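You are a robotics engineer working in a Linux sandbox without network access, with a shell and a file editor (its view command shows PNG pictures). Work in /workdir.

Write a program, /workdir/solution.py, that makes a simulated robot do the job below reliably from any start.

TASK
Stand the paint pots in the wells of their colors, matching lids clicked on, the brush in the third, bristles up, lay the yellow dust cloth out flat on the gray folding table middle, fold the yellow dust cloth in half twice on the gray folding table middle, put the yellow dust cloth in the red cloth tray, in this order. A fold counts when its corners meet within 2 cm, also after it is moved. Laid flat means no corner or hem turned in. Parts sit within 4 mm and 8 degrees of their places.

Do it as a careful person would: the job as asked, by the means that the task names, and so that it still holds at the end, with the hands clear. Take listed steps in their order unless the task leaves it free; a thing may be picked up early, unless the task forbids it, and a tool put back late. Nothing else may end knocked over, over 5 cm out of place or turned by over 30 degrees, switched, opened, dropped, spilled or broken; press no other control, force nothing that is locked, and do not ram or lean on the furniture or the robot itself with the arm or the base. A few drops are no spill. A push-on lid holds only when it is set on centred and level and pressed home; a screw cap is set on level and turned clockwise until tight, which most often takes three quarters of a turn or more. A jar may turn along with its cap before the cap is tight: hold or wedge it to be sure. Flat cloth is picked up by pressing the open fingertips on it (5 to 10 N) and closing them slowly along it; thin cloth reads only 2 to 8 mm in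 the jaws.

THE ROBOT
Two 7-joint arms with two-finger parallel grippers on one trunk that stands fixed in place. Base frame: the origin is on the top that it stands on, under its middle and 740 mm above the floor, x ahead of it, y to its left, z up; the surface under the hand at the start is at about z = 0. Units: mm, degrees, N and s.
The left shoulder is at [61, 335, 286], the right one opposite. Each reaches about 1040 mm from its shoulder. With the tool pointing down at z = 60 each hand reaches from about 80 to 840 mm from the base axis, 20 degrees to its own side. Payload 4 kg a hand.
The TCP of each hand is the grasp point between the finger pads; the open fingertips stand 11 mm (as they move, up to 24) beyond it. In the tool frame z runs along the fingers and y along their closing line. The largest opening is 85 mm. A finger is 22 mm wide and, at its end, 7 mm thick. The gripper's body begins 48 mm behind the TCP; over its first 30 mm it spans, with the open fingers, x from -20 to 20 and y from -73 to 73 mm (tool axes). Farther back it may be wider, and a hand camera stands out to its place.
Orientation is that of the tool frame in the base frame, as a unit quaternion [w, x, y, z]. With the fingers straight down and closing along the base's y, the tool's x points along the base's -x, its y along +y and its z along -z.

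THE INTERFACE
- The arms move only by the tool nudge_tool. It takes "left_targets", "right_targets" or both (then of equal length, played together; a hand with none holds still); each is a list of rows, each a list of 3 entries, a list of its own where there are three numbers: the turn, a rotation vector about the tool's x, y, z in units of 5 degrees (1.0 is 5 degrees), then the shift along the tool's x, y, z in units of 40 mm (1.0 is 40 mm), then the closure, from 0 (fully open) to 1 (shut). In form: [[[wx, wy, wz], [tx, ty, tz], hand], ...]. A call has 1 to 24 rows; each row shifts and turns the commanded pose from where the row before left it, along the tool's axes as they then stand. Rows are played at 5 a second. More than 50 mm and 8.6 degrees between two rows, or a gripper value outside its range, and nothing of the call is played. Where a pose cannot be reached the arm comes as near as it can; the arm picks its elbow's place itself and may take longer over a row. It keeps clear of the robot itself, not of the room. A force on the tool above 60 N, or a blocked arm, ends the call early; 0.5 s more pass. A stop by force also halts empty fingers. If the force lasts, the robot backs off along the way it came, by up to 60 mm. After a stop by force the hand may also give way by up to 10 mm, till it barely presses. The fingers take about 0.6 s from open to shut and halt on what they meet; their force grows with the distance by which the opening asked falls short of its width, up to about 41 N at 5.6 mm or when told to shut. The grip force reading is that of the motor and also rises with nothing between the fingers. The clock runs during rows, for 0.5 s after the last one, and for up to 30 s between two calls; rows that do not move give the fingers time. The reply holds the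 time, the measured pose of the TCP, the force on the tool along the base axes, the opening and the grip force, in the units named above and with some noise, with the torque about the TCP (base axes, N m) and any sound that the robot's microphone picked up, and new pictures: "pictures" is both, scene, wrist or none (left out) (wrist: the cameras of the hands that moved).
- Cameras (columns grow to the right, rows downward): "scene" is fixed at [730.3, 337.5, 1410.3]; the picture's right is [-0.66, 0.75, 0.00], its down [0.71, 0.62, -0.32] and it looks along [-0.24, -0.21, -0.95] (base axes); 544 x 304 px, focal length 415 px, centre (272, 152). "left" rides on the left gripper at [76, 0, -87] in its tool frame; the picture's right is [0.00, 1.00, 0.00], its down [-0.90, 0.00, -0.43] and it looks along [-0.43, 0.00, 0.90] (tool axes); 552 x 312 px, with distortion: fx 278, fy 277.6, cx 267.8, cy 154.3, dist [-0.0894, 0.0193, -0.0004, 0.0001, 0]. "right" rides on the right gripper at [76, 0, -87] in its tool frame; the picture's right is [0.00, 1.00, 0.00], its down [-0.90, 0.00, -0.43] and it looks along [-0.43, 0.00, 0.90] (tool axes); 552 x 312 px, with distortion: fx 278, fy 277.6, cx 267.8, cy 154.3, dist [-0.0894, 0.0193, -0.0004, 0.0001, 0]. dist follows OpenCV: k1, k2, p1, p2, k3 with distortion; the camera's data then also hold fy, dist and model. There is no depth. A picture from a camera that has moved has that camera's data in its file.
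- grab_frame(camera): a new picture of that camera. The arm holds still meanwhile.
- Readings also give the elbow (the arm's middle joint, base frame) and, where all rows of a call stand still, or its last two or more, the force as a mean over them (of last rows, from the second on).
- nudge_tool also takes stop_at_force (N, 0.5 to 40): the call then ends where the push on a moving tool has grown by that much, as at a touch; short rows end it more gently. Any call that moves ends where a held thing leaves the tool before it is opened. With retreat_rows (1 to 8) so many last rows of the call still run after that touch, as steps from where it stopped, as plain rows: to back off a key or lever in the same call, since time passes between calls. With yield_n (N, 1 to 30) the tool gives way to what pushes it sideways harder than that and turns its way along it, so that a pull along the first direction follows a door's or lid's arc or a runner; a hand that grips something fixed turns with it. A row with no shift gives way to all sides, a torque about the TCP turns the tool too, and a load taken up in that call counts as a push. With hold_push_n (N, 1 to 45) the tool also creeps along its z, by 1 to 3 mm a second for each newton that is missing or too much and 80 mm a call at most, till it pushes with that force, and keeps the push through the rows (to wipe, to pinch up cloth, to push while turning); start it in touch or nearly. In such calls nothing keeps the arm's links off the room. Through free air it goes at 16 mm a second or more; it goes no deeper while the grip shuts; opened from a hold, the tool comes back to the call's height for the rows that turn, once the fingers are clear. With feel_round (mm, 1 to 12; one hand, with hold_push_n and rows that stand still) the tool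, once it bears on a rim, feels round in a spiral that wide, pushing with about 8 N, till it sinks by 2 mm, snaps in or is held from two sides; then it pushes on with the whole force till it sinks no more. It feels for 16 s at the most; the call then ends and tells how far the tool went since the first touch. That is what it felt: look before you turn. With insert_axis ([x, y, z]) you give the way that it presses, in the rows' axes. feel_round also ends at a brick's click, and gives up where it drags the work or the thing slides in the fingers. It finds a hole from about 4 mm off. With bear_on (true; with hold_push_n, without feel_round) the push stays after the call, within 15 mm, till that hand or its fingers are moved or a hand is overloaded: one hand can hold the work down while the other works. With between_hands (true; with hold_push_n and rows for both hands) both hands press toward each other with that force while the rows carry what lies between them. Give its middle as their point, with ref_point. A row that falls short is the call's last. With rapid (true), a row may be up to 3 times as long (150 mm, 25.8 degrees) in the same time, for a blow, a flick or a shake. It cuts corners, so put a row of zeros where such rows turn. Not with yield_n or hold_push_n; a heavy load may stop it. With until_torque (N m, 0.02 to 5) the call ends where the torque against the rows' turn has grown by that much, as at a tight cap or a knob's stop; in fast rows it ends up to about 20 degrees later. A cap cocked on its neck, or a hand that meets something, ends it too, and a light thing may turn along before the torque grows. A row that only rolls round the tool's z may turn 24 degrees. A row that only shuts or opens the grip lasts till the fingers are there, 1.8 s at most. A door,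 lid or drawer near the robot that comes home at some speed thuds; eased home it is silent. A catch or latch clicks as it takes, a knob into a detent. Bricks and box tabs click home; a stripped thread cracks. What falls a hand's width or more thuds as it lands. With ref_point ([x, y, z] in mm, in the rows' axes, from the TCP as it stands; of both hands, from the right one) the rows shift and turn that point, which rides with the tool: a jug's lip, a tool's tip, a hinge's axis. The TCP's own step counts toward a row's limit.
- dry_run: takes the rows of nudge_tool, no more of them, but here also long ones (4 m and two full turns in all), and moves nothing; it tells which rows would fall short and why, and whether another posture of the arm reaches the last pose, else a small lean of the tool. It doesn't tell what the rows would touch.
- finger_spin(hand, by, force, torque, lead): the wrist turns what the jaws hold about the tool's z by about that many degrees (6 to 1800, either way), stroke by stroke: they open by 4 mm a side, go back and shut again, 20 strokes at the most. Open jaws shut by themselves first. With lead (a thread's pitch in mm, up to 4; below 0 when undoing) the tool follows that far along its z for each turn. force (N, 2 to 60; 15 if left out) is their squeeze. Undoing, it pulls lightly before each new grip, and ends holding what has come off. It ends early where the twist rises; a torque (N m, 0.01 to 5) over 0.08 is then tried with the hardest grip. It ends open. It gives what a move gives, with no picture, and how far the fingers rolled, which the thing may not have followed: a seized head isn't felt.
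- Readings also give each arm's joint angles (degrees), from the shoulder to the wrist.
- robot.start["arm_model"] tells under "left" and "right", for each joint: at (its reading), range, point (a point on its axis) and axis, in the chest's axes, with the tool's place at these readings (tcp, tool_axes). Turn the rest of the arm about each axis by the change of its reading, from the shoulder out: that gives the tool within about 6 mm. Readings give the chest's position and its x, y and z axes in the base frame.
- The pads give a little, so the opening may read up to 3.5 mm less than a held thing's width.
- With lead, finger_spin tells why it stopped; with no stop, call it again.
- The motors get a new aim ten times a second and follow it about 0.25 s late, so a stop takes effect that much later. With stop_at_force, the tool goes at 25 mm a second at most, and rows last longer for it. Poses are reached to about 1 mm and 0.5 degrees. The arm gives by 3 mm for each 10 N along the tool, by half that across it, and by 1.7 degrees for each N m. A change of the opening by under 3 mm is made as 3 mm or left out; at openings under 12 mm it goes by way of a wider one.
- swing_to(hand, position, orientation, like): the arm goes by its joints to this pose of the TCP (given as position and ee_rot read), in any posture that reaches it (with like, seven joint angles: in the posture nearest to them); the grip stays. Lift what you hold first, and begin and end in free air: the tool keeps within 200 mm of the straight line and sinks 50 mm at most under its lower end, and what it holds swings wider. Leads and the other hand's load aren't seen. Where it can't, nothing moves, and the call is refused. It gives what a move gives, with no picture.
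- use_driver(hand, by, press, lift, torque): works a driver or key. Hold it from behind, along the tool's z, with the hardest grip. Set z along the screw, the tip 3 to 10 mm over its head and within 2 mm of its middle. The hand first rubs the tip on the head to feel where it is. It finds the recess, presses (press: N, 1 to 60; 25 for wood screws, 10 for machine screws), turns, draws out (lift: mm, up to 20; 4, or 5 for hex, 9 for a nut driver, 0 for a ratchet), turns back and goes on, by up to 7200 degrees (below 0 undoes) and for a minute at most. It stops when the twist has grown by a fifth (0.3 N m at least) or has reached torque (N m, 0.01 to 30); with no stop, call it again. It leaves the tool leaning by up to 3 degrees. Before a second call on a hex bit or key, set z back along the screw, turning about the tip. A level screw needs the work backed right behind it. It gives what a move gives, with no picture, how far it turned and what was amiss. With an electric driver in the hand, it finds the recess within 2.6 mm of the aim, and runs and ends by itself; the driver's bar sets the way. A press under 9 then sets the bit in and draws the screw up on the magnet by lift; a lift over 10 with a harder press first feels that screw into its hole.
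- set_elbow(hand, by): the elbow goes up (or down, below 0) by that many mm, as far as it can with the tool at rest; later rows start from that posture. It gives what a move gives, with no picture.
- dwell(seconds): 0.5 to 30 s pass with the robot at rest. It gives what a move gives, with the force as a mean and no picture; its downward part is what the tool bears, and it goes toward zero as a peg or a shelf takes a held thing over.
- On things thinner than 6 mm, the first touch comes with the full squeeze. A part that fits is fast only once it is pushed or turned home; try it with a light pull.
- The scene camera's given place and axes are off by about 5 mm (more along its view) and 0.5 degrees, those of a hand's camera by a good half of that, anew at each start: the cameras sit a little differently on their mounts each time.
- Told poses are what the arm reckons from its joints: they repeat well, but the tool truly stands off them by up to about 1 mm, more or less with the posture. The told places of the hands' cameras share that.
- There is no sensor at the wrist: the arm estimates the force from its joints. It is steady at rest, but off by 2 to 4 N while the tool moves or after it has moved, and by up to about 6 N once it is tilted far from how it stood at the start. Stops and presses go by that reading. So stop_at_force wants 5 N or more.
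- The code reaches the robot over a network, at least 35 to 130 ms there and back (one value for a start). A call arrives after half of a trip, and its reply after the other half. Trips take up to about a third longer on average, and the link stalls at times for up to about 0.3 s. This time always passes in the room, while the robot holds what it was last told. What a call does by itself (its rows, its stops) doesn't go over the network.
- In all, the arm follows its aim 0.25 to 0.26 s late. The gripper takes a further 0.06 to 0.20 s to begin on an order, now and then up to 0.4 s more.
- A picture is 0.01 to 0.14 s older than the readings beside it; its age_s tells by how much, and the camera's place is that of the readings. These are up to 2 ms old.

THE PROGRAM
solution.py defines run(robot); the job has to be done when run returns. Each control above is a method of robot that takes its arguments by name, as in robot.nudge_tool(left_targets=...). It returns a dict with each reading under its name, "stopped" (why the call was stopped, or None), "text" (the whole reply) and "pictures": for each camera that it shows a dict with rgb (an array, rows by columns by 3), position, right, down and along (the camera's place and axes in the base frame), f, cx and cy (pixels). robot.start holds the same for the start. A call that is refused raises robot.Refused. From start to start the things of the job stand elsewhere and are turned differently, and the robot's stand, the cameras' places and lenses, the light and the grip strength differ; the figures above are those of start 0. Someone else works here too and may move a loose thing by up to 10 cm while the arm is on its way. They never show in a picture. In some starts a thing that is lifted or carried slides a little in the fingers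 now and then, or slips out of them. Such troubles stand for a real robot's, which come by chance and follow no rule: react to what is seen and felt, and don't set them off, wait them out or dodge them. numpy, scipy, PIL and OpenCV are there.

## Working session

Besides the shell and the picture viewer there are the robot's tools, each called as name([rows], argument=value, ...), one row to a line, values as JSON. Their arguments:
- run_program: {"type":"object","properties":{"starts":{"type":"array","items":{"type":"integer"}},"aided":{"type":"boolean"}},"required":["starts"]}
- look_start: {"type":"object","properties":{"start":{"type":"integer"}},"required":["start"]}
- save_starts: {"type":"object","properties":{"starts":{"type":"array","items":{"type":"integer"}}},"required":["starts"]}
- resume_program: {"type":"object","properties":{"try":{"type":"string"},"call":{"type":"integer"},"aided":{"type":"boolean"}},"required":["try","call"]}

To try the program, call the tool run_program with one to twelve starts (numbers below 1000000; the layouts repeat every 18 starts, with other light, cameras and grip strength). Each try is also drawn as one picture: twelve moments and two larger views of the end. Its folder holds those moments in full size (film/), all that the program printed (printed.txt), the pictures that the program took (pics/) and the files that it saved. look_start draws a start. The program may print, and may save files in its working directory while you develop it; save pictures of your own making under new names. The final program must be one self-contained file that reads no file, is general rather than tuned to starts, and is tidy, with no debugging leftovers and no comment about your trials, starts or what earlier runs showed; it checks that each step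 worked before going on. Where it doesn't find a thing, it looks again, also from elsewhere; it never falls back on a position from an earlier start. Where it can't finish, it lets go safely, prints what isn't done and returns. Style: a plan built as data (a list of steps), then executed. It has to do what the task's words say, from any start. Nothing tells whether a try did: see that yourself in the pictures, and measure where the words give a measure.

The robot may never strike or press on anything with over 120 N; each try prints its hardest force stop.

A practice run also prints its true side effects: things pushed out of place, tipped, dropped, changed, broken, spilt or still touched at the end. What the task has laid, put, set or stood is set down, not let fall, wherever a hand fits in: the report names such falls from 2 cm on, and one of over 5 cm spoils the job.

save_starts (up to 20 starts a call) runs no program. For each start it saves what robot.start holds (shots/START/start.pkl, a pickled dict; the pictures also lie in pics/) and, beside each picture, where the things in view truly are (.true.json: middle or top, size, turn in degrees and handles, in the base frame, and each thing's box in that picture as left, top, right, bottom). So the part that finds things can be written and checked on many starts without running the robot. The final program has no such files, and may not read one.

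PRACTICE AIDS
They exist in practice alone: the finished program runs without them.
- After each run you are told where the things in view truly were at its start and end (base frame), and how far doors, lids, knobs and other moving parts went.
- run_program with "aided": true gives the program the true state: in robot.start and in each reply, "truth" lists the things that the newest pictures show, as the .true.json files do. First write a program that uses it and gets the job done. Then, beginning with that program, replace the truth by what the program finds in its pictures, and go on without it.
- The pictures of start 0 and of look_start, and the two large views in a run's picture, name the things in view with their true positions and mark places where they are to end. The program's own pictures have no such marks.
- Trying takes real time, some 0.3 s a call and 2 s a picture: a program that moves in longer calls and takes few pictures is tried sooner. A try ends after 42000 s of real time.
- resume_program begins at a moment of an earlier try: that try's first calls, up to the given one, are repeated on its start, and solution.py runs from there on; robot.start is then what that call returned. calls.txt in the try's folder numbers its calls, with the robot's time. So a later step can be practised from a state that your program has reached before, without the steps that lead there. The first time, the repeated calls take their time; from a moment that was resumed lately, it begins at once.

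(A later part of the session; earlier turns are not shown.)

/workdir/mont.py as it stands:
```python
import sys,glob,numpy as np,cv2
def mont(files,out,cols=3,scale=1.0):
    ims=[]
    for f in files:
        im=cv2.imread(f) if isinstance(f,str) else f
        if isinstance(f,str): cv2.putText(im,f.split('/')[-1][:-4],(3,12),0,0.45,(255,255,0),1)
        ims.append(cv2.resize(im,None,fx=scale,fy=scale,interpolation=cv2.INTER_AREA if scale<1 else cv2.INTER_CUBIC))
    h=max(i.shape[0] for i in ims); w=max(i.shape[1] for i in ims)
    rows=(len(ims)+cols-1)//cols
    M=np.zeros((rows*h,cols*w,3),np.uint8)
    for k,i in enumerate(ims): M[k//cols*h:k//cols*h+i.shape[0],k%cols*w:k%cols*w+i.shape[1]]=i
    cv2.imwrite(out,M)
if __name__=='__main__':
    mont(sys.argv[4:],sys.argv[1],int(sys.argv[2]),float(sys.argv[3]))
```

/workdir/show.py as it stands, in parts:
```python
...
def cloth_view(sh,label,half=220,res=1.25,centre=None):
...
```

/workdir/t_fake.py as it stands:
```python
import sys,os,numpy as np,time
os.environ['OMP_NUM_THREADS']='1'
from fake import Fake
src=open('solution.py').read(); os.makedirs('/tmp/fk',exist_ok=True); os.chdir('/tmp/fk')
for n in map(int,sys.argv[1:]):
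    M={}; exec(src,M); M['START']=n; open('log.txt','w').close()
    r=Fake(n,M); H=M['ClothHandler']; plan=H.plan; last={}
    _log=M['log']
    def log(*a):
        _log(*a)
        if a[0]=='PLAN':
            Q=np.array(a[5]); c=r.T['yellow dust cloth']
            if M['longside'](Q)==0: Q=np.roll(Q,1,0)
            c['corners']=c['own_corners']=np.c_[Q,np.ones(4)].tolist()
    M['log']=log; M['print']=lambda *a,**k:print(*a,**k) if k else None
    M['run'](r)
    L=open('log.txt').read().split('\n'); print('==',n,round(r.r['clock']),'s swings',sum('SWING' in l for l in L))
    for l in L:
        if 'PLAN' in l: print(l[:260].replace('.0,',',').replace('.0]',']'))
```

run_program(starts=[12,10,30,28,48,46,102,66,29,64,5,84], aided=true)

```text
start 12: the program ran to its end; ended at 165 s after 69 calls; force stops 0; side effects: none; picture: runs/007_start12/film.png
truly, at the start (base frame, mm): cream paint pot middle [630.0, 234.0, 25.0], turned -31.0 degrees; green paint pot middle [548.0, 400.0, 25.0], turned 113.0 degrees; stubby touch-up brush middle [502.0, 121.0, 46.0], turned -142.0 degrees; cream pot lid middle [675.0, 363.0, 7.0], turned 12.0 degrees; green pot lid middle [458.0, 334.0, 7.0], turned 153.0 degrees; yellow dust cloth middle [278.0, 47.0, 18.0], its own corners [[327.0, 94.0, 1.0], [197.0, 115.0, 1.0], [180.0, -45.0, 2.0], [403.0, -5.0, 1.0]], 34% lying open; gray folding table middle top [250.0, 100.0, 0.0], turned -180.0 degrees; red cloth tray inside top [587.0, -51.0, 4.0], turned -162.0 degrees; red cloth tray middle [587.0, -51.0, 15.0], turned -162.0 degrees; pot holder middle [650.0, 134.0, 11.0], turned -180.0 degrees
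truly, at the end (base frame, mm): cream paint pot middle [630.0, 234.0, 25.0], turned -31.0 degrees; green paint pot middle [548.0, 400.0, 25.0], turned 113.0 degrees; stubby touch-up brush middle [502.0, 121.0, 46.0], turned -142.0 degrees; cream pot lid middle [675.0, 363.0, 7.0], turned 12.0 degrees; green pot lid middle [458.0, 334.0, 7.0], turned 153.0 degrees; yellow dust cloth middle [550.0, -65.0, 12.0], its own corners [[663.0, -85.0, 5.0], [627.0, -106.0, 5.0], [618.0, -120.0, 5.0], [635.0, -105.0, 7.0]], 28% lying open; gray folding table middle top [250.0, 100.0, 0.0], turned -180.0 degrees; red cloth tray inside top [583.0, -53.0, 4.0], turned -162.0 degrees; red cloth tray middle [583.0, -53.0, 15.0], turned -162.0 degrees; shop rag middle [524.0, -552.0, 143.0], its own corners [[421.0, -485.0, 143.0], [427.0, -623.0, 143.0], [623.0, -615.0, 143.0], [617.0, -478.0, 145.0]], 100% lying open; hot glue gun middle [334.0, -674.0, 162.0], turned 90.0 degrees
fold1 [[0.0, 0.0], [-271.0, -7.0], [-277.0, -11.0], [-6.0, -3.0]]
fold2 [[0.0, 0.0], [-26.0, 5.0], [-43.0, -2.0], [-13.0, -8.0]]
tray [[0.0, 0.0], [-36.0, -21.0], [-45.0, -35.0], [-28.0, -20.0]]

start 10: the program crashed; ended at 192 s after 78 calls; force stops 0; side effects: none; picture: runs/007_start10/film.png
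truly, at the start (base frame, mm): cream paint pot middle [742.0, 256.0, 25.0], turned 121.0 degrees; green paint pot middle [640.0, 369.0, 25.0], turned 179.0 degrees; stubby touch-up brush middle [531.0, 38.0, 46.0], turned 158.0 degrees; cream pot lid middle [381.0, 368.0, 7.0], turned -70.0 degrees; green pot lid middle [498.0, 163.0, 7.0], turned -157.0 degrees; yellow dust cloth middle [259.0, 56.0, 22.0], its own corners [[262.0, 132.0, 1.0], [138.0, 107.0, 14.0], [199.0, -33.0, 1.0], [410.0, 22.0, 1.0]], 32% lying open; gray folding table middle top [250.0, 100.0, 0.0], turned -180.0 degrees; red cloth tray inside top [580.0, -134.0, 4.0], turned -176.0 degrees; red cloth tray middle [580.0, -134.0, 15.0], turned -176.0 degrees; pot holder middle [650.0, 134.0, 11.0], turned -180.0 degrees
truly, at the end (base frame, mm): cream paint pot middle [742.0, 256.0, 25.0], turned 121.0 degrees; green paint pot middle [640.0, 369.0, 25.0], turned 179.0 degrees; stubby touch-up brush middle [531.0, 38.0, 46.0], turned 158.0 degrees; cream pot lid middle [381.0, 368.0, 7.0], turned -70.0 degrees; green pot lid middle [498.0, 163.0, 7.0], turned -157.0 degrees; yellow dust cloth middle [400.0, 65.0, 18.0], its own corners [[453.0, 90.0, 2.0], [355.0, 54.0, 15.0], [317.0, 152.0, 9.0], [318.0, 152.0, 1.0]], 23% lying open; gray folding table middle top [250.0, 100.0, 0.0], turned -180.0 degrees; red cloth tray inside top [580.0, -134.0, 4.0], turned -176.0 degrees; shop rag middle [524.0, -552.0, 143.0], its own corners [[421.0, -485.0, 143.0], [427.0, -623.0, 143.0], [623.0, -615.0, 143.0], [617.0, -478.0, 145.0]], 100% lying open; glue gun trigger middle [317.0, -644.0, 162.0], slid to -0.0 (shut 0.0, open 12.0); red cloth tray middle [580.0, -134.0, 15.0], turned -176.0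 degrees; hot glue gun middle [334.0, -674.0, 162.0], turned 90.0 degrees; tape measure middle [30.0, -580.0, 173.0], turned -60.0 degrees
truly, parts that move: glue gun trigger slides from 0 (shut) to 12 (open) mm: -0 at the start, -0 to -0 on the way, -0 at the end
fold1 [[0.0, 0.0], [-261.0, -68.0], [-268.0, -70.0], [-2.0, -7.0]]
fold2 [[0.0, 0.0], [-8.0, -16.0], [-20.0, -17.0], [-16.0, -14.0]]
Traceback (most recent call last):
  File "solution.py", line 818, in run
    C, Q = look('tray', tc)
           ~~~~^^^^^^^^^^^^
  File "solution.py", line 773, in look
    b.travel({L: view_pose(at + heading(15) * -60 + across(heading(15)) * d, 460, 15), R: b.rest_pose(R)})
    ~~~~~~~~^^^^^^^^^^^^^^^^^^^^^^^^^^^^^^^^^^^^^^^^^^^^^^^^^^^^^^^^^^^^^^^^^^^^^^^^^^^^^^^^^^^^^^^^^^^^^^
  File "solution.py", line 492, in travel
    raise Trouble(f"the way is barred: {stopped}")
<run_path>.Trouble: the way is barred: it found no way there; nothing moved

start 30: the program ran to its end; ended at 78 s after 32 calls; force stops 0; side effects: none; picture: runs/007_start30/film.png
truly, at the start (base frame, mm): cream paint pot middle [631.0, 234.0, 25.0], turned -31.0 degrees; green paint pot middle [548.0, 400.0, 25.0], turned 113.0 degrees; stubby touch-up brush middle [502.0, 121.0, 46.0], turned -142.0 degrees; cream pot lid middle [675.0, 363.0, 7.0], turned 12.0 degrees; green pot lid middle [458.0, 334.0, 7.0], turned 153.0 degrees; yellow dust cloth middle [278.0, 47.0, 18.0], its own corners [[327.0, 94.0, 1.0], [197.0, 115.0, 1.0], [180.0, -45.0, 2.0], [403.0, -5.0, 1.0]], 34% lying open; gray folding table middle top [250.0, 100.0, 0.0], turned 180.0 degrees; red cloth tray inside top [587.0, -51.0, 4.0], turned -162.0 degrees; red cloth tray middle [587.0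, -51.0, 15.0], turned -162.0 degrees; pot holder middle [650.0, 134.0, 11.0], turned 180.0 degrees
truly, at the end (base frame, mm): cream paint pot middle [631.0, 234.0, 25.0], turned -31.0 degrees; green paint pot middle [548.0, 400.0, 25.0], turned 113.0 degrees; stubby touch-up brush middle [502.0, 121.0, 46.0], turned -142.0 degrees; cream pot lid middle [675.0, 363.0, 7.0], turned 12.0 degrees; green pot lid middle [458.0, 334.0, 7.0], turned 153.0 degrees; yellow dust cloth middle [291.0, -51.0, 17.0], its own corners [[349.0, -45.0, 39.0], [318.0, -11.0, 45.0], [237.0, -84.0, 6.0], [274.0, 44.0, 1.0]], 22% lying open; gray folding table middle top [250.0, 100.0, 0.0], turned 180.0 degrees; red cloth tray inside top [587.0, -51.0, 4.0], turned -162.0 degrees; shop rag middle [523.0, -552.0, 143.0], its own corners [[420.0, -485.0, 143.0], [426.0, -623.0, 143.0], [623.0, -615.0, 143.0], [617.0, -478.0, 145.0]], 100% lying open; glue gun trigger middle [317.0, -644.0, 162.0], slid to -0.0 (shut 0.0, open 12.0); hot glue gun middle [334.0, -674.0, 162.0], turned 90.0 degrees; red cloth tray middle [587.0, -51.0, 15.0], turned -162.0 degrees
truly, parts that move: glue gun trigger slides from 0 (shut) to 12 (open) mm: -0 at the start, -0 to -0 on the way, -0 at the end

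start 28: the program crashed; ended at 183 s after 74 calls; force stops 0; side effects: none; picture: runs/007_start28/film.png
truly, at the start (base frame, mm): cream paint pot middle [742.0, 256.0, 25.0], turned 121.0 degrees; green paint pot middle [640.0, 369.0, 25.0], turned 179.0 degrees; stubby touch-up brush middle [531.0, 38.0, 46.0], turned 158.0 degrees; cream pot lid middle [381.0, 368.0, 7.0], turned -70.0 degrees; green pot lid middle [498.0, 163.0, 7.0], turned -157.0 degrees; yellow dust cloth middle [259.0, 56.0, 22.0], its own corners [[262.0, 132.0, 1.0], [138.0, 107.0, 14.0], [199.0, -33.0, 1.0], [410.0, 22.0, 1.0]], 32% lying open; red cloth tray inside top [580.0, -134.0, 4.0], turned -176.0 degrees; red cloth tray middle [580.0, -134.0, 15.0], turned -176.0 degrees; pot holder middle [650.0, 134.0, 11.0], turned 180.0 degrees
truly, at the end (base frame, mm): cream paint pot middle [742.0, 256.0, 25.0], turned 121.0 degrees; green paint pot middle [640.0, 369.0, 25.0], turned 179.0 degrees; stubby touch-up brush middle [531.0, 38.0, 46.0], turned 158.0 degrees; cream pot lid middle [381.0, 368.0, 7.0], turned -70.0 degrees; green pot lid middle [498.0, 163.0, 7.0], turned -157.0 degrees; yellow dust cloth middle [539.0, -137.0, 20.0], its own corners [[559.0, -122.0, 13.0], [504.0, -231.0, 5.0], [553.0, -160.0, 7.0], [577.0, -171.0, 5.0]], 21% lying open; gray folding table middle top [250.0, 100.0, 0.0], turned 180.0 degrees; red cloth tray inside top [580.0, -134.0, 4.0], turned -176.0 degrees; red cloth tray middle [580.0, -134.0, 15.0], turned -176.0 degrees; hot glue gun middle [334.0, -674.0, 162.0], turned 90.0 degrees
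fold1 [[0.0, 0.0], [-120.0, -50.0], [-10.0, -15.0], [-48.0, 224.0]]
fold2 [[0.0, 0.0], [-73.0, -115.0], [7.0, -41.0], [57.0, -46.0]]
Traceback (most recent call last):
  File "solution.py", line 818, in run
    C, Q = look('tray', tc)
           ~~~~^^^^^^^^^^^^
  File "solution.py", line 773, in look
    b.travel({L: view_pose(at + heading(15) * -60 + across(heading(15)) * d, 460, 15), R: b.rest_pose(R)})
    ~~~~~~~~^^^^^^^^^^^^^^^^^^^^^^^^^^^^^^^^^^^^^^^^^^^^^^^^^^^^^^^^^^^^^^^^^^^^^^^^^^^^^^^^^^^^^^^^^^^^^^
  File "solution.py", line 492, in travel
    raise Trouble(f"the way is barred: {stopped}")
<run_path>.Trouble: the way is barred: it found no way there; nothing moved

start 48: the program ran to its end; ended at 92 s after 37 calls; force stops 0; side effects: none; picture: runs/007_start48/film.png
truly, at the start (base frame, mm): cream paint pot middle [631.0, 234.0, 25.0], turned -31.0 degrees; green paint pot middle [548.0, 400.0, 25.0], turned 113.0 degrees; stubby touch-up brush middle [502.0, 121.0, 46.0], turned -142.0 degrees; cream pot lid middle [675.0, 363.0, 7.0], turned 12.0 degrees; green pot lid middle [458.0, 334.0, 7.0], turned 153.0 degrees; yellow dust cloth middle [278.0, 47.0, 18.0], its own corners [[327.0, 94.0, 1.0], [197.0, 115.0, 1.0], [180.0, -45.0, 2.0], [403.0, -5.0, 1.0]], 34% lying open; red cloth tray inside top [587.0, -51.0, 4.0], turned -162.0 degrees; red cloth tray middle [587.0, -51.0, 15.0], turned -162.0 degrees; pot holder middle [650.0, 134.0, 11.0], turned 180.0 degrees
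truly, at the end (base frame, mm): cream paint pot middle [631.0, 234.0, 25.0], turned -31.0 degrees; green paint pot middle [548.0, 400.0, 25.0], turned 113.0 degrees; stubby touch-up brush middle [502.0, 121.0, 46.0], turned -142.0 degrees; cream pot lid middle [675.0, 363.0, 7.0], turned 12.0 degrees; green pot lid middle [458.0, 334.0, 7.0], turned 153.0 degrees; yellow dust cloth middle [224.0, -31.0, 11.0], its own corners [[183.0, -83.0, 13.0], [216.0, -84.0, 1.0], [171.0, -62.0, 7.0], [388.0, -90.0, 1.0]], 43% lying open; gray folding table middle top [250.0, 100.0, 0.0], turned 180.0 degrees; red cloth tray inside top [587.0, -51.0, 4.0], turned -162.0 degrees; shop rag middle [523.0, -552.0, 143.0], its own corners [[420.0, -485.0, 143.0], [426.0, -623.0, 143.0], [623.0, -615.0, 143.0], [617.0, -478.0, 145.0]], 100% lying open; hot glue gun middle [334.0, -674.0, 162.0], turned 90.0 degrees; red cloth tray middle [587.0, -51.0, 15.0], turned -162.0 degrees

start 46: the program ran to its end; ended at 108 s after 49 calls; force stops 0; side effects: none; picture: runs/007_start46/film.png
truly, at the start (base frame, mm): cream paint pot middle [742.0, 256.0, 25.0], turned 121.0 degrees; green paint pot middle [640.0, 369.0, 25.0], turned 179.0 degrees; stubby touch-up brush middle [531.0, 38.0, 46.0], turned 158.0 degrees; cream pot lid middle [381.0, 368.0, 7.0], turned -70.0 degrees; green pot lid middle [498.0, 163.0, 7.0], turned -157.0 degrees; yellow dust cloth middle [259.0, 56.0, 22.0], its own corners [[262.0, 132.0, 1.0], [138.0, 107.0, 14.0], [199.0, -33.0, 1.0], [410.0, 22.0, 1.0]], 32% lying open; red cloth tray inside top [580.0, -134.0, 4.0], turned -176.0 degrees; red cloth tray middle [580.0, -134.0, 15.0], turned -176.0 degrees; pot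 holder middle [650.0, 134.0, 11.0], turned 180.0 degrees
truly, at the end (base frame, mm): cream paint pot middle [742.0, 256.0, 25.0], turned 121.0 degrees; green paint pot middle [640.0, 369.0, 25.0], turned 179.0 degrees; stubby touch-up brush middle [531.0, 38.0, 46.0], turned 158.0 degrees; cream pot lid middle [381.0, 368.0, 7.0], turned -70.0 degrees; green pot lid middle [498.0, 163.0, 7.0], turned -157.0 degrees; yellow dust cloth middle [268.0, 84.0, 12.0], its own corners [[311.0, 177.0, 1.0], [311.0, 222.0, 12.0], [189.0, -27.0, 8.0], [283.0, -16.0, 10.0]], 37% lying open; gray folding table middle top [250.0, 100.0, 0.0], turned 180.0 degrees; red cloth tray inside top [580.0, -134.0, 4.0], turned -176.0 degrees; red cloth tray middle [580.0, -134.0, 15.0], turned -176.0 degrees; hot glue gun middle [334.0, -674.0, 162.0], turned 90.0 degrees
fold1 [[0.0, 0.0], [0.0, 45.0], [-122.0, -204.0], [-28.0, -193.0]]

start 102: the program ran to its end; ended at 157 s after 69 calls; force stops 0; side effects: none; picture: runs/007_start102/film.png
truly, at the start (base frame, mm): cream paint pot middle [630.0, 234.0, 25.0], turned -31.0 degrees; green paint pot middle [548.0, 400.0, 25.0], turned 113.0 degrees; stubby touch-up brush middle [502.0, 121.0, 46.0], turned -142.0 degrees; cream pot lid middle [675.0, 363.0, 7.0], turned 12.0 degrees; green pot lid middle [458.0, 334.0, 7.0], turned 153.0 degrees; yellow dust cloth middle [278.0, 47.0, 18.0], its own corners [[327.0, 94.0, 1.0], [197.0, 115.0, 1.0], [180.0, -45.0, 2.0], [403.0, -5.0, 1.0]], 34% lying open; red cloth tray inside top [587.0, -51.0, 4.0], turned -162.0 degrees; red cloth tray middle [587.0, -51.0, 15.0], turned -162.0 degrees; pot holder middle [650.0, 134.0, 11.0], turned -180.0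 degrees
truly, at the end (base frame, mm): cream paint pot middle [630.0, 234.0, 25.0], turned -31.0 degrees; green paint pot middle [548.0, 400.0, 25.0], turned 113.0 degrees; stubby touch-up brush middle [502.0, 121.0, 46.0], turned -142.0 degrees; cream pot lid middle [675.0, 363.0, 7.0], turned 12.0 degrees; green pot lid middle [458.0, 334.0, 7.0], turned 153.0 degrees; yellow dust cloth middle [561.0, -29.0, 21.0], its own corners [[576.0, 48.0, 5.0], [473.0, -39.0, 5.0], [631.0, -75.0, 5.0], [666.0, -89.0, 5.0]], 29% lying open; gray folding table middle top [250.0, 100.0, 0.0], turned -180.0 degrees; red cloth tray inside top [587.0, -51.0, 4.0], turned -162.0 degrees; red cloth tray middle [587.0, -51.0, 15.0], turned -162.0 degrees; shop rag middle [524.0, -552.0, 143.0], its own corners [[421.0, -485.0, 143.0], [427.0, -623.0, 143.0], [623.0, -615.0, 143.0], [617.0, -478.0, 145.0]], 100% lying open; hot glue gun middle [334.0, -674.0, 162.0], turned 90.0 degrees
fold1 [[0.0, 0.0], [-272.0, -6.0], [-294.0, -8.0], [-23.0, -25.0]]
fold2 [[0.0, 0.0], [-70.0, -9.0], [-43.0, -102.0], [-36.0, -90.0]]
tray [[0.0, 0.0], [-103.0, -87.0], [55.0, -123.0], [90.0, -137.0]]

start 66: the program ran to its end; ended at 170 s after 71 calls; force stops 0; side effects: none; picture: runs/007_start66/film.png
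truly, at the start (base frame, mm): cream paint pot middle [631.0, 234.0, 25.0], turned -31.0 degrees; green paint pot middle [548.0, 400.0, 25.0], turned 113.0 degrees; stubby touch-up brush middle [502.0, 121.0, 46.0], turned -142.0 degrees; cream pot lid middle [675.0, 363.0, 7.0], turned 12.0 degrees; green pot lid middle [458.0, 334.0, 7.0], turned 153.0 degrees; yellow dust cloth middle [278.0, 47.0, 18.0], its own corners [[327.0, 94.0, 1.0], [197.0, 115.0, 1.0], [180.0, -45.0, 2.0], [403.0, -5.0, 1.0]], 34% lying open; red cloth tray inside top [587.0, -51.0, 4.0], turned -162.0 degrees; red cloth tray middle [587.0, -51.0, 15.0], turned -162.0 degrees; pot holder middle [650.0, 134.0, 11.0], turned 180.0 degrees
truly, at the end (base frame, mm): cream paint pot middle [631.0, 234.0, 25.0], turned -31.0 degrees; green paint pot middle [548.0, 400.0, 25.0], turned 113.0 degrees; stubby touch-up brush middle [502.0, 121.0, 46.0], turned -142.0 degrees; cream pot lid middle [675.0, 363.0, 7.0], turned 12.0 degrees; green pot lid middle [458.0, 334.0, 7.0], turned 153.0 degrees; yellow dust cloth middle [583.0, -36.0, 20.0], its own corners [[638.0, 34.0, 8.0], [595.0, 37.0, 13.0], [644.0, 21.0, 5.0], [645.0, 19.0, 6.0]], 20% lying open; gray folding table middle top [250.0, 100.0, 0.0], turned 180.0 degrees; red cloth tray inside top [587.0, -51.0, 4.0], turned -162.0 degrees; red cloth tray middle [587.0, -51.0, 15.0], turned -162.0 degrees; shop rag middle [523.0, -552.0, 143.0], its own corners [[420.0, -485.0, 143.0], [426.0, -623.0, 143.0], [623.0, -615.0, 143.0], [617.0, -478.0, 145.0]], 100% lying open; glue gun trigger middle [317.0, -644.0, 162.0], slid to -0.0 (shut 0.0, open 12.0); hot glue gun middle [334.0, -674.0, 162.0], turned 90.0 degrees
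truly, parts that move: glue gun trigger slides from 0 (shut) to 12 (open) mm: -0 at the start, -0 to -0 on the way, -0 at the end
fold1 [[0.0, 0.0], [-66.0, -262.0], [-64.0, -268.0], [4.0, -3.0]]
fold2 [[0.0, 0.0], [2.0, -31.0], [5.0, 1.0], [5.0, 6.0]]
tray [[0.0, 0.0], [-43.0, 3.0], [6.0, -13.0], [7.0, -15.0]]

start 29: the program ran to its end; ended at 183 s after 79 calls; force stops 0; side effects: none; picture: runs/007_start29/film.png
truly, at the start (base frame, mm): cream paint pot middle [648.0, 468.0, 25.0], turned 75.0 degrees; green paint pot middle [521.0, 474.0, 25.0], turned -144.0 degrees; stubby touch-up brush middle [526.0, 271.0, 46.0], turned -156.0 degrees; cream pot lid middle [650.0, 353.0, 7.0], turned -156.0 degrees; green pot lid middle [435.0, 459.0, 7.0], turned -165.0 degrees; yellow dust cloth middle [290.0, 200.0, 21.0], its own corners [[340.0, 246.0, 1.0], [241.0, 299.0, 1.0], [182.0, 134.0, 1.0], [395.0, 114.0, 1.0]], 33% lying open; gray folding table middle top [250.0, 150.0, 0.0], turned 180.0 degrees; red cloth tray inside top [530.0, -6.0, 4.0], turned 164.0 degrees; red cloth tray middle [530.0, -6.0, 15.0], turned 164.0 degrees; pot holder middle [650.0, 184.0, 11.0], turned 180.0 degrees
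truly, at the end (base frame, mm): cream paint pot middle [648.0, 468.0, 25.0], turned 75.0 degrees; green paint pot middle [521.0, 474.0, 25.0], turned -144.0 degrees; stubby touch-up brush middle [526.0, 271.0, 46.0], turned -156.0 degrees; cream pot lid middle [650.0, 353.0, 7.0], turned -156.0 degrees; green pot lid middle [435.0, 459.0, 7.0], turned -165.0 degrees; yellow dust cloth middle [540.0, -22.0, 18.0], its own corners [[657.0, 55.0, 32.0], [520.0, 66.0, 20.0], [582.0, -118.0, 11.0], [578.0, -52.0, 6.0]], 36% lying open; gray folding table middle top [250.0, 150.0, 0.0], turned 180.0 degrees; red cloth tray inside top [526.0, -5.0, 4.0], turned 164.0 degrees; shop rag middle [523.0, -502.0, 143.0], its own corners [[420.0, -435.0, 143.0], [426.0, -573.0, 143.0], [623.0, -565.0, 143.0], [617.0, -428.0, 145.0]], 100% lying open; hot glue gun middle [334.0, -624.0, 162.0], turned 90.0 degrees; red cloth tray middle [526.0, -5.0, 15.0], turned 164.0 degrees
fold1 [[0.0, 0.0], [-20.0, 208.0], [-54.0, 76.0], [-8.0, -10.0]]
fold2 [[0.0, 0.0], [-28.0, 150.0], [-73.0, 29.0], [-32.0, -50.0]]
tray [[0.0, 0.0], [-137.0, 11.0], [-75.0, -173.0], [-79.0, -107.0]]

start 64: the program crashed; ended at 180 s after 75 calls; force stops 0; side effects: none; picture: runs/007_start64/film.png
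truly, at the start (base frame, mm): cream paint pot middle [742.0, 256.0, 25.0], turned 121.0 degrees; green paint pot middle [640.0, 369.0, 25.0], turned 179.0 degrees; stubby touch-up brush middle [531.0, 38.0, 46.0], turned 158.0 degrees; cream pot lid middle [381.0, 368.0, 7.0], turned -70.0 degrees; green pot lid middle [498.0, 163.0, 7.0], turned -157.0 degrees; yellow dust cloth middle [259.0, 56.0, 22.0], its own corners [[262.0, 132.0, 1.0], [138.0, 107.0, 14.0], [199.0, -33.0, 1.0], [410.0, 22.0, 1.0]], 32% lying open; gray folding table middle top [250.0, 100.0, 0.0], turned 180.0 degrees; red cloth tray inside top [580.0, -134.0, 4.0], turned -176.0 degrees; red cloth tray middle [580.0, -134.0, 15.0], turned -176.0 degrees; pot holder middle [650.0, 134.0, 11.0], turned 180.0 degrees
truly, at the end (base frame, mm): cream paint pot middle [742.0, 256.0, 25.0], turned 121.0 degrees; green paint pot middle [640.0, 369.0, 25.0], turned 179.0 degrees; stubby touch-up brush middle [531.0, 38.0, 46.0], turned 158.0 degrees; cream pot lid middle [381.0, 368.0, 7.0], turned -70.0 degrees; green pot lid middle [498.0, 163.0, 7.0], turned -157.0 degrees; yellow dust cloth middle [665.0, -113.0, 21.0], its own corners [[643.0, -154.0, 5.0], [550.0, -130.0, 5.0], [806.0, -109.0, -5.0], [694.0, -27.0, 1.0]], 38% lying open; gray folding table middle top [250.0, 100.0, 0.0], turned 180.0 degrees; red cloth tray inside top [580.0, -134.0, 4.0], turned -176.0 degrees; red cloth tray middle [580.0, -134.0, 15.0], turned -176.0 degrees; hot glue gun middle [334.0, -674.0, 162.0], turned 90.0 degrees
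fold1 [[0.0, 0.0], [-94.0, -230.0], [213.0, -160.0], [118.0, -159.0]]
fold2 [[0.0, 0.0], [-117.0, -218.0], [176.0, -176.0], [70.0, -140.0]]
Traceback (most recent call last):
  File "solution.py", line 818, in run
    C, Q = look('tray', tc)
           ~~~~^^^^^^^^^^^^
  File "solution.py", line 773, in look
    b.travel({L: view_pose(at + heading(15) * -60 + across(heading(15)) * d, 460, 15), R: b.rest_pose(R)})
    ~~~~~~~~^^^^^^^^^^^^^^^^^^^^^^^^^^^^^^^^^^^^^^^^^^^^^^^^^^^^^^^^^^^^^^^^^^^^^^^^^^^^^^^^^^^^^^^^^^^^^^
  File "solution.py", line 492, in travel
    raise Trouble(f"the way is barred: {stopped}")
<run_path>.Trouble: the way is barred: it found no way there; nothing moved

start 5: the program ran to its end; ended at 123 s after 52 calls; force stops 0; side effects: none; picture: runs/007_start5/film.png
truly, at the start (base frame, mm): cream paint pot middle [645.0, 364.0, 25.0], turned 3.0 degrees; green paint pot middle [636.0, 174.0, 25.0], turned -71.0 degrees; stubby touch-up brush middle [504.0, 130.0, 46.0], turned -176.0 degrees; cream pot lid middle [628.0, 258.0, 7.0], turned -178.0 degrees; green pot lid middle [415.0, 322.0, 7.0], turned 129.0 degrees; yellow dust cloth middle [239.0, -48.0, 25.0], its own corners [[271.0, 24.0, 1.0], [135.0, -8.0, 1.0], [191.0, -119.0, 2.0], [361.0, -88.0, 1.0]], 26% lying open; gray folding table middle top [250.0, 50.0, 0.0], turned 180.0 degrees; red cloth tray inside top [621.0, -118.0, 4.0], turned -156.0 degrees; red cloth tray middle [621.0, -118.0, 15.0], turned -156.0 degrees; pot holder middle [650.0, 84.0, 11.0], turned 180.0 degrees
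truly, at the end (base frame, mm): cream paint pot middle [645.0, 364.0, 25.0], turned 3.0 degrees; green paint pot middle [636.0, 174.0, 25.0], turned -71.0 degrees; stubby touch-up brush middle [504.0, 130.0, 46.0], turned -176.0 degrees; cream pot lid middle [628.0, 258.0, 7.0], turned -178.0 degrees; green pot lid middle [415.0, 322.0, 7.0], turned 129.0 degrees; yellow dust cloth middle [251.0, 25.0, 18.0], its own corners [[265.0, 19.0, 26.0], [162.0, 76.0, 1.0], [169.0, 23.0, 1.0], [361.0, -50.0, 1.0]], 23% lying open; gray folding table middle top [250.0, 50.0, 0.0], turned 180.0 degrees; red cloth tray inside top [621.0, -118.0, 4.0], turned -156.0 degrees; shop rag middle [523.0, -602.0, 143.0], its own corners [[420.0, -535.0, 143.0], [426.0, -673.0, 143.0], [623.0, -665.0, 143.0], [617.0, -528.0, 145.0]], 100% lying open; glue gun trigger middle [317.0, -694.0, 162.0], slid to -0.0 (shut 0.0, open 12.0); red cloth tray middle [621.0, -118.0, 15.0], turned -156.0 degrees
truly, parts that move: glue gun trigger slides from 0 (shut) to 12 (open) mm: -0 at the start, -0 to -0 on the way, -0 at the end
fold1 [[0.0, 0.0], [-103.0, 57.0], [-96.0, 4.0], [96.0, -69.0]]

start 84: the program ran to its end; ended at 79 s after 31 calls; force stops 0; side effects: none; picture: runs/007_start84/film.png
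truly, at the start (base frame, mm): cream paint pot middle [631.0, 234.0, 25.0], turned -31.0 degrees; green paint pot middle [548.0, 400.0, 25.0], turned 113.0 degrees; stubby touch-up brush middle [502.0, 121.0, 46.0], turned -142.0 degrees; cream pot lid middle [675.0, 363.0, 7.0], turned 12.0 degrees; green pot lid middle [458.0, 334.0, 7.0], turned 153.0 degrees; yellow dust cloth middle [278.0, 47.0, 18.0], its own corners [[327.0, 94.0, 1.0], [197.0, 115.0, 1.0], [180.0, -45.0, 2.0], [403.0, -5.0, 1.0]], 34% lying open; gray folding table middle top [250.0, 100.0, 0.0], turned 180.0 degrees; red cloth tray inside top [587.0, -51.0, 4.0], turned -162.0 degrees; red cloth tray middle [587.0, -51.0, 15.0], turned -162.0 degrees; pot holder middle [650.0, 134.0, 11.0], turned 180.0 degrees
truly, at the end (base frame, mm): cream paint pot middle [631.0, 234.0, 25.0], turned -31.0 degrees; green paint pot middle [548.0, 400.0, 25.0], turned 113.0 degrees; stubby touch-up brush middle [502.0, 121.0, 46.0], turned -142.0 degrees; cream pot lid middle [675.0, 363.0, 7.0], turned 12.0 degrees; green pot lid middle [458.0, 334.0, 7.0], turned 153.0 degrees; yellow dust cloth middle [220.0, 123.0, 1.0], its own corners [[437.0, 148.0, 3.0], [281.0, -74.0, 1.0], [8.0, 103.0, 4.0], [158.0, 292.0, 23.0]], 99% lying open; gray folding table middle top [250.0, 100.0, 0.0], turned 180.0 degrees; red cloth tray inside top [587.0, -51.0, 4.0], turned -162.0 degrees; shop rag middle [523.0, -552.0, 143.0], its own corners [[420.0, -485.0, 143.0], [426.0, -623.0, 143.0], [623.0, -615.0, 143.0], [617.0, -478.0, 145.0]], 100% lying open; glue gun trigger middle [317.0, -644.0, 162.0], slid to -0.0 (shut 0.0, open 12.0); hot glue gun middle [334.0, -674.0, 162.0], turned 90.0 degrees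; red cloth tray middle [587.0, -51.0, 15.0], turned -162.0 degrees
truly, parts that move: glue gun trigger slides from 0 (shut) to 12 (open) mm: -0 at the start, -0 to -0 on the way, -0 at the end
```

```bash
cd /workdir
python3 - <<'E'
import pickle,numpy as np,cv2
from show import *
ims=[]
for s in [12, 10, 30, 28, 48, 46, 102, 66, 29, 64, 5, 84]:
    S={sh['tag']:sh for sh in pickle.load(open(f'runs/007_start{s}/shots.pkl','rb'))}
    for t in ('flat1','flat2'):
        ims.append(cloth_view(S[t],f'{s} {t}',215,1.45) if t in S else np.zeros((10,10,3),'u1'))
mont(ims,'v/a.png',6)
E
for s in 12 10 30 28 48 46 102 66 29 64 5 84; do echo -n "$s "; grep -h "VARIANT\|GRIP\|NO PLAN" runs/007_start$s/log.txt | sed 's/GRIP//;s/VARIANT//' | tr '\n' ' '; echo -n " left:"; grep -c "left the" runs/007_start$s/log.txt; done
```

```text
12  40 (18, 0) 0 (8, 0) 0  drape1 [2.4, 4.9]  drape2 [4.9, 5.1]  fold1 [2.4, 2.4]  fold2 [2.4, 4.9]  tray [11.6]  left:0
10  40 (10, 25) 0 (18, -35) 0  drape1 [4.9, 5.2]  drape2 [3.6, 1.6]  fold1 [2.3, 4.3]  fold2 [4.3, 5.6]  tray [4.3]  left:0
30  40 (8, 0) 1 (20, 0) 0  drape1 [2.0, 2.0]  drape2 [2.0, 1.7] NO PLAN fold1  left:1
28  28 (12, 0) 0 (8, 0) 1  drape1 [2.8, 2.0]  drape2 [0.8, 2.0]  fold1 [0.0, 0.0]  fold2 [4.8, 6.7]  tray [3.9]  left:1
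48  40 (30, 0) 0 (18, -35) 1  drape1 [2.8, 3.6]  drape2 [0.0, 3.6] NO PLAN fold1  left:0
46  28 (8, 0) 1 (20, 0) 1  drape1 [1.9, 1.7] NO PLAN drape2  drape2 [0.0, 1.9]  fold1 [1.9, 1.9] NO PLAN fold2  left:0
102  40 (18, 0) 0 (8, 0) 0  drape1 [2.0, 2.0]  drape2 [1.7, 2.3]  fold1 [2.3, 2.0]  fold2 [6.7, 2.3]  tray [2.9]  left:0
66  40 (10, 25) 0 (18, -35) 0  drape1 [4.9, 2.0]  drape2 [2.3, 4.1]  fold1 [2.3, 2.3]  fold2 [3.2, 3.5]  tray [8.1]  left:1
29  40 (8, 0) 1 (20, 0) 0  drape1 [2.4, 2.4]  drape2 [1.9, 1.6]  fold1 [7.6, 2.4]  fold2 [2.4, 4.1]  tray [3.5]  left:2
64  28 (12, 0) 0 (8, 0) 1  drape1 [2.3, 2.0]  drape2 [4.4, 4.0]  fold1 [0.0, 4.0]  fold2 [2.0, 0.0]  tray [2.9]  left:1
5  40 (30, 0) 0 (18, -35) 1  drape1 [4.8, 1.9]  drape2 [0.0, 2.4]  fold1 [7.2, 0.0] NO PLAN fold2  left:0
84  28 (8, 0) 1 (20, 0) 1  drape1 [2.0, 2.4]  drape2 [2.0, 1.3] NO PLAN fold1  left:1
```

View /workdir/v/a.png

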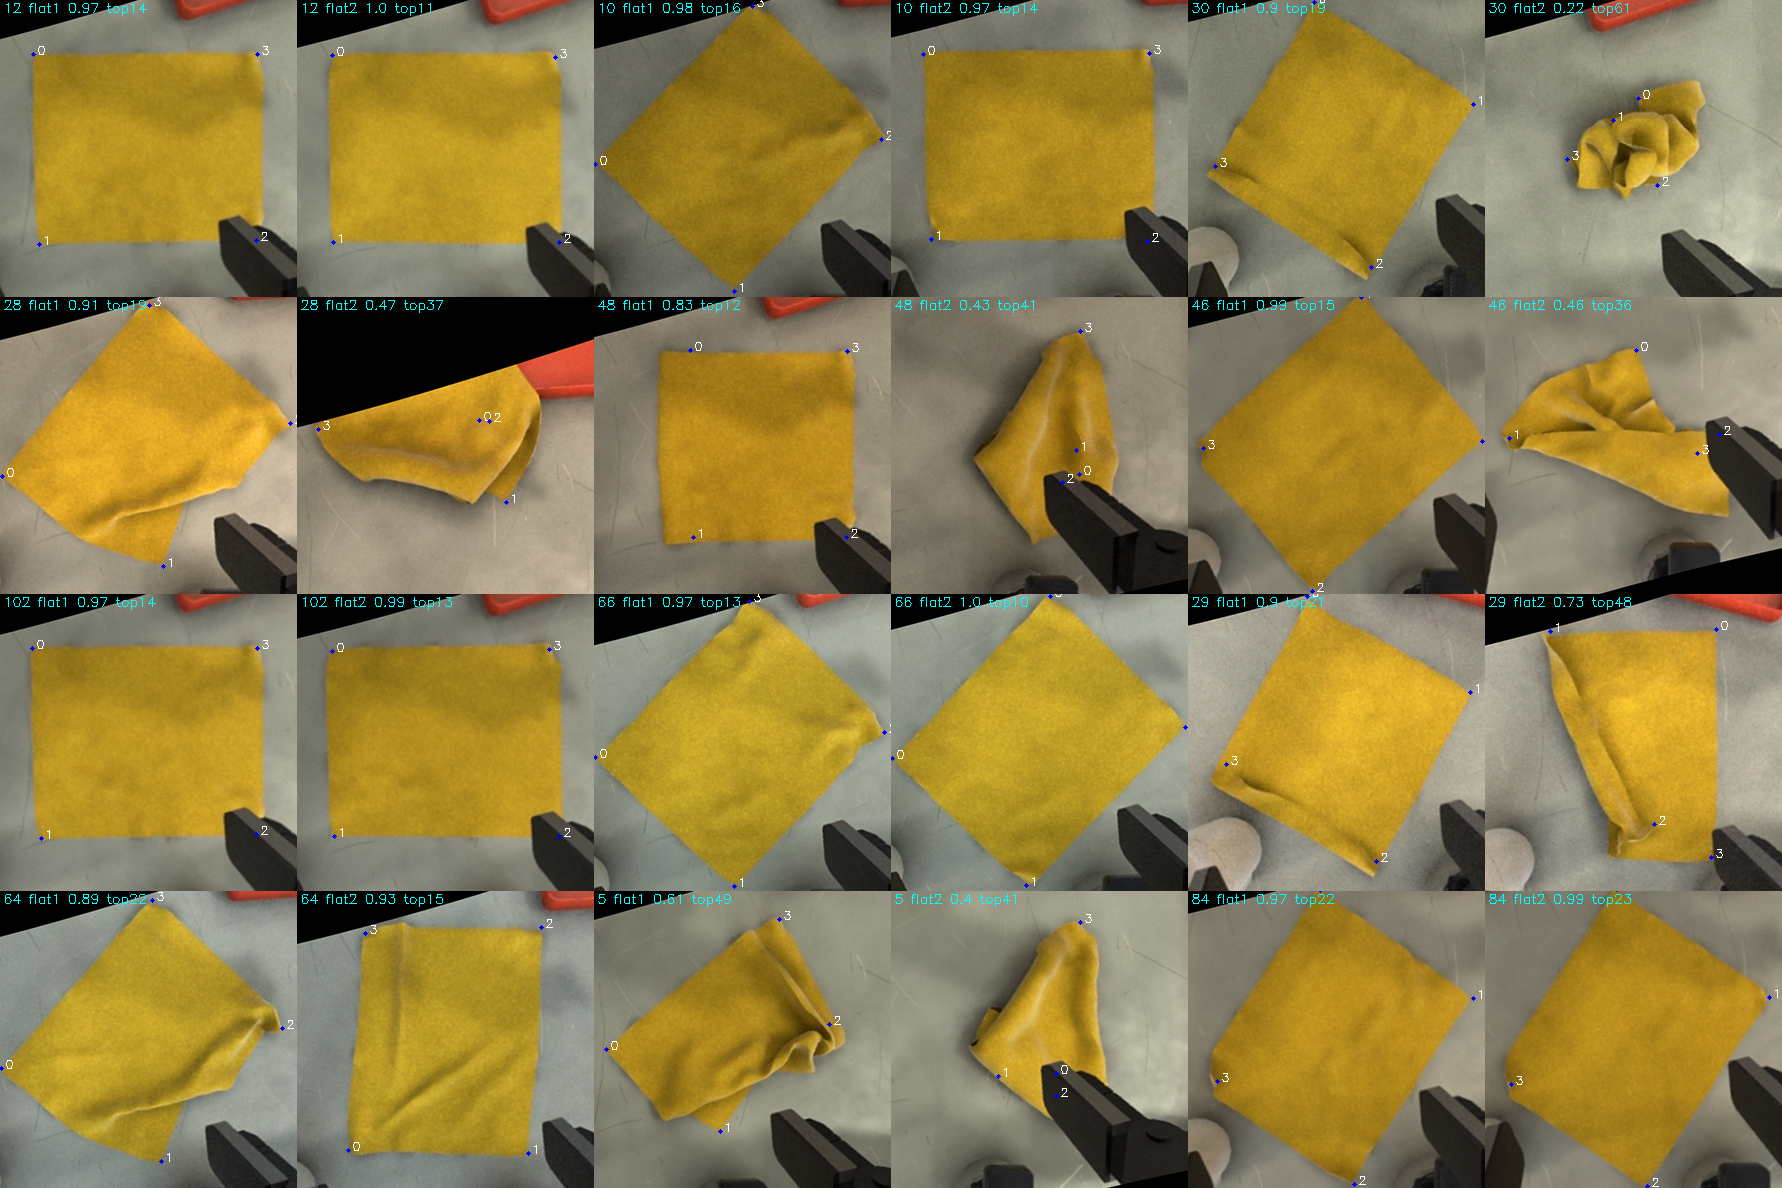

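```bash
cd /workdir && python3 - <<'E'
import pickle,numpy as np,cv2
from show import *
ims=[]
for s in [12, 10, 102, 66]:
    S={sh['tag']:sh for sh in pickle.load(open(f'runs/007_start{s}/shots.pkl','rb'))}
    for t in ('fold1h','fold1','fold2h','fold2','trayh','tray'):
        ims.append(cloth_view(S[t],f'{s} {t}',160,1.05) if t in S else np.zeros((10,10,3),'u1'))
mont(ims,'v/a.png',6)
E
for s in 12 10 102 66; do echo $s; grep -h "^CLOTH fold.h\|^CLOTH fold. \|^CLOTH flat2 \|PLAN fold" runs/007_start$s/log.txt | sed 's/\.0\([],]\)/\1/g' | cut -c1-230; done; grep -h "left the" runs/007_start66/log.txt | cut -c1-300
```

```text
12
CLOTH flat2 [[413, 229, 1], [143, 228, 1], [142, -99, 1], [410, -93, 1]] open 1.0 top 11.0
PLAN fold1 1.2 cpu 1.9 [[116, 148], [384, 148], [384, -8], [116, -8]] out 0.0 {'right': [154, 65, 25, 1, 0, 0, 36], 'left': [400, 68, 25, 1, 0, 0, 36]}
CLOTH fold1h [[390, -4, 1], [119, -11, 1], [112, -15, 1], [385, -7, 1]] open 0.49 top 21.0
CLOTH fold1 [[390, -4, 2], [119, -11, 1], [113, -15, 1], [384, -7, 2]] open 0.51 top 16.0
PLAN fold2 1.7 cpu 1.3 [[204, -7], [204, 147], [336, 147], [336, -7]] out 0.0 {'left': [251, 132, 24, 90, -0, 0, 40], 'right': [251, 5, 26, -90, -0, 10, 40]}
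CLOTH fold2h [[351, 2, 2], [327, 8, 1], [310, 1, 1], [337, -4, 1]] open 0.27 top 24.0
CLOTH fold2 [[359, 4, 2], [333, 9, 1], [316, 2, 1], [346, -4, 1]] open 0.28 top 35.0
10
CLOTH flat2 [[399, 267, 1], [131, 256, 1], [128, -57, 1], [399, -58, 4]] open 0.97 top 14.0
PLAN fold1 3.7 cpu 1.7 [[399, 60], [141, -9], [101, 140], [359, 209]] out 0.0 {'right': [141, 100, 25, 1, 0, 0, 36], 'left': [387, 104, 25, 1, 0, 0, 36]}
CLOTH fold1h [[368, 211, 4], [106, 144, 3], [99, 142, 1], [366, 204, 2]] open 0.49 top 30.0
CLOTH fold1 [[367, 211, 5], [106, 143, 3], [99, 141, 1], [365, 204, 2]] open 0.51 top 29.0
PLAN fold2 4.6 cpu 0.8 [[353, 192], [393, 42], [267, 8], [227, 158]] out 0.0 {'left': [236, 162, 26, 102, -2, 10, 40], 'right': [263, 36, 26, -78, -2, 10, 40]}
CLOTH fold2h [[242, 171, 2], [233, 155, 8], [222, 154, 7], [226, 157, 1]] open 0.26 top 33.0
CLOTH fold2 [[241, 171, 1], [233, 155, 8], [221, 154, 7], [225, 157, 1]] open 0.27 top 29.0
102
CLOTH flat2 [[409, 231, 1], [141, 227, 1], [142, -98, 1], [412, -84, 1]] open 0.99 top 13.0
PLAN fold1 1.2 cpu 1.9 [[116, 147], [384, 147], [384, -7], [116, -7]] out 0.0 {'right': [153, 65, 25, 2, 0, 0, 36], 'left': [399, 73, 25, 2, 0, 0, 36]}
CLOTH fold1h [[392, -2, 4], [120, -8, 1], [99, -10, 1], [369, -27, 1]] open 0.51 top 22.0
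CLOTH fold1 [[392, -2, 4], [120, -8, 1], [98, -10, 1], [369, -27, 1]] open 0.52 top 17.0
PLAN fold2 2.0 cpu 1.7 [[205, 19], [205, 181], [335, 181], [335, 19]] out 0.0 {'left': [250, 131, 24, 84, 0, 0, 40], 'right': [235, -4, 26, -96, 1, 10, 40]}
CLOTH fold2h [[370, 120, 1], [302, 108, 1], [328, 13, 1], [335, 26, 1]] open 0.28 top 36.0
CLOTH fold2 [[373, 117, 1], [303, 108, 1], [330, 15, 1], [337, 27, 1]] open 0.31 top 35.0
66
CLOTH flat2 [[221, 298, 1], [36, 104, 1], [265, -126, 1], [454, 69, 2]] open 1.0 top 10.0
PLAN fold1 1.1 cpu 1.9 [[380, 209], [311, -50], [160, -9], [229, 250]] out 0.0 {'right': [159, -2, 25, 46, 0, 0, 36], 'left': [329, 175, 25, 46, 0, 0, 36]}
CLOTH fold1h [[224, 253, 5], [158, -9, 3], [160, -15, 1], [229, 250, 3]] open 0.5 top 30.0
CLOTH fold1 [[224, 253, 5], [158, -9, 3], [160, -15, 1], [228, 250, 3]] open 0.51 top 14.0
PLAN fold2 0.9 cpu 1.7 [[365, 57], [209, 16], [175, 143], [331, 184]] out 0.0 {'right': [206, 115, 26, 165, 10, -3, 40], 'left': [336, 82, 24, -15, 0, -0, 40]}
CLOTH fold2h [[169, 141, 9], [171, 109, 5], [174, 141, 1], [174, 146, 6]] open 0.25 top 35.0
CLOTH fold2 [[170, 141, 9], [172, 110, 5], [175, 142, 1], [175, 147, 6]] open 0.27 top 32.0
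[68.9] rows 25 real 20  stopped in row 3 (right hand): the held thing left the tool; the commanded pose is now the measured one
```

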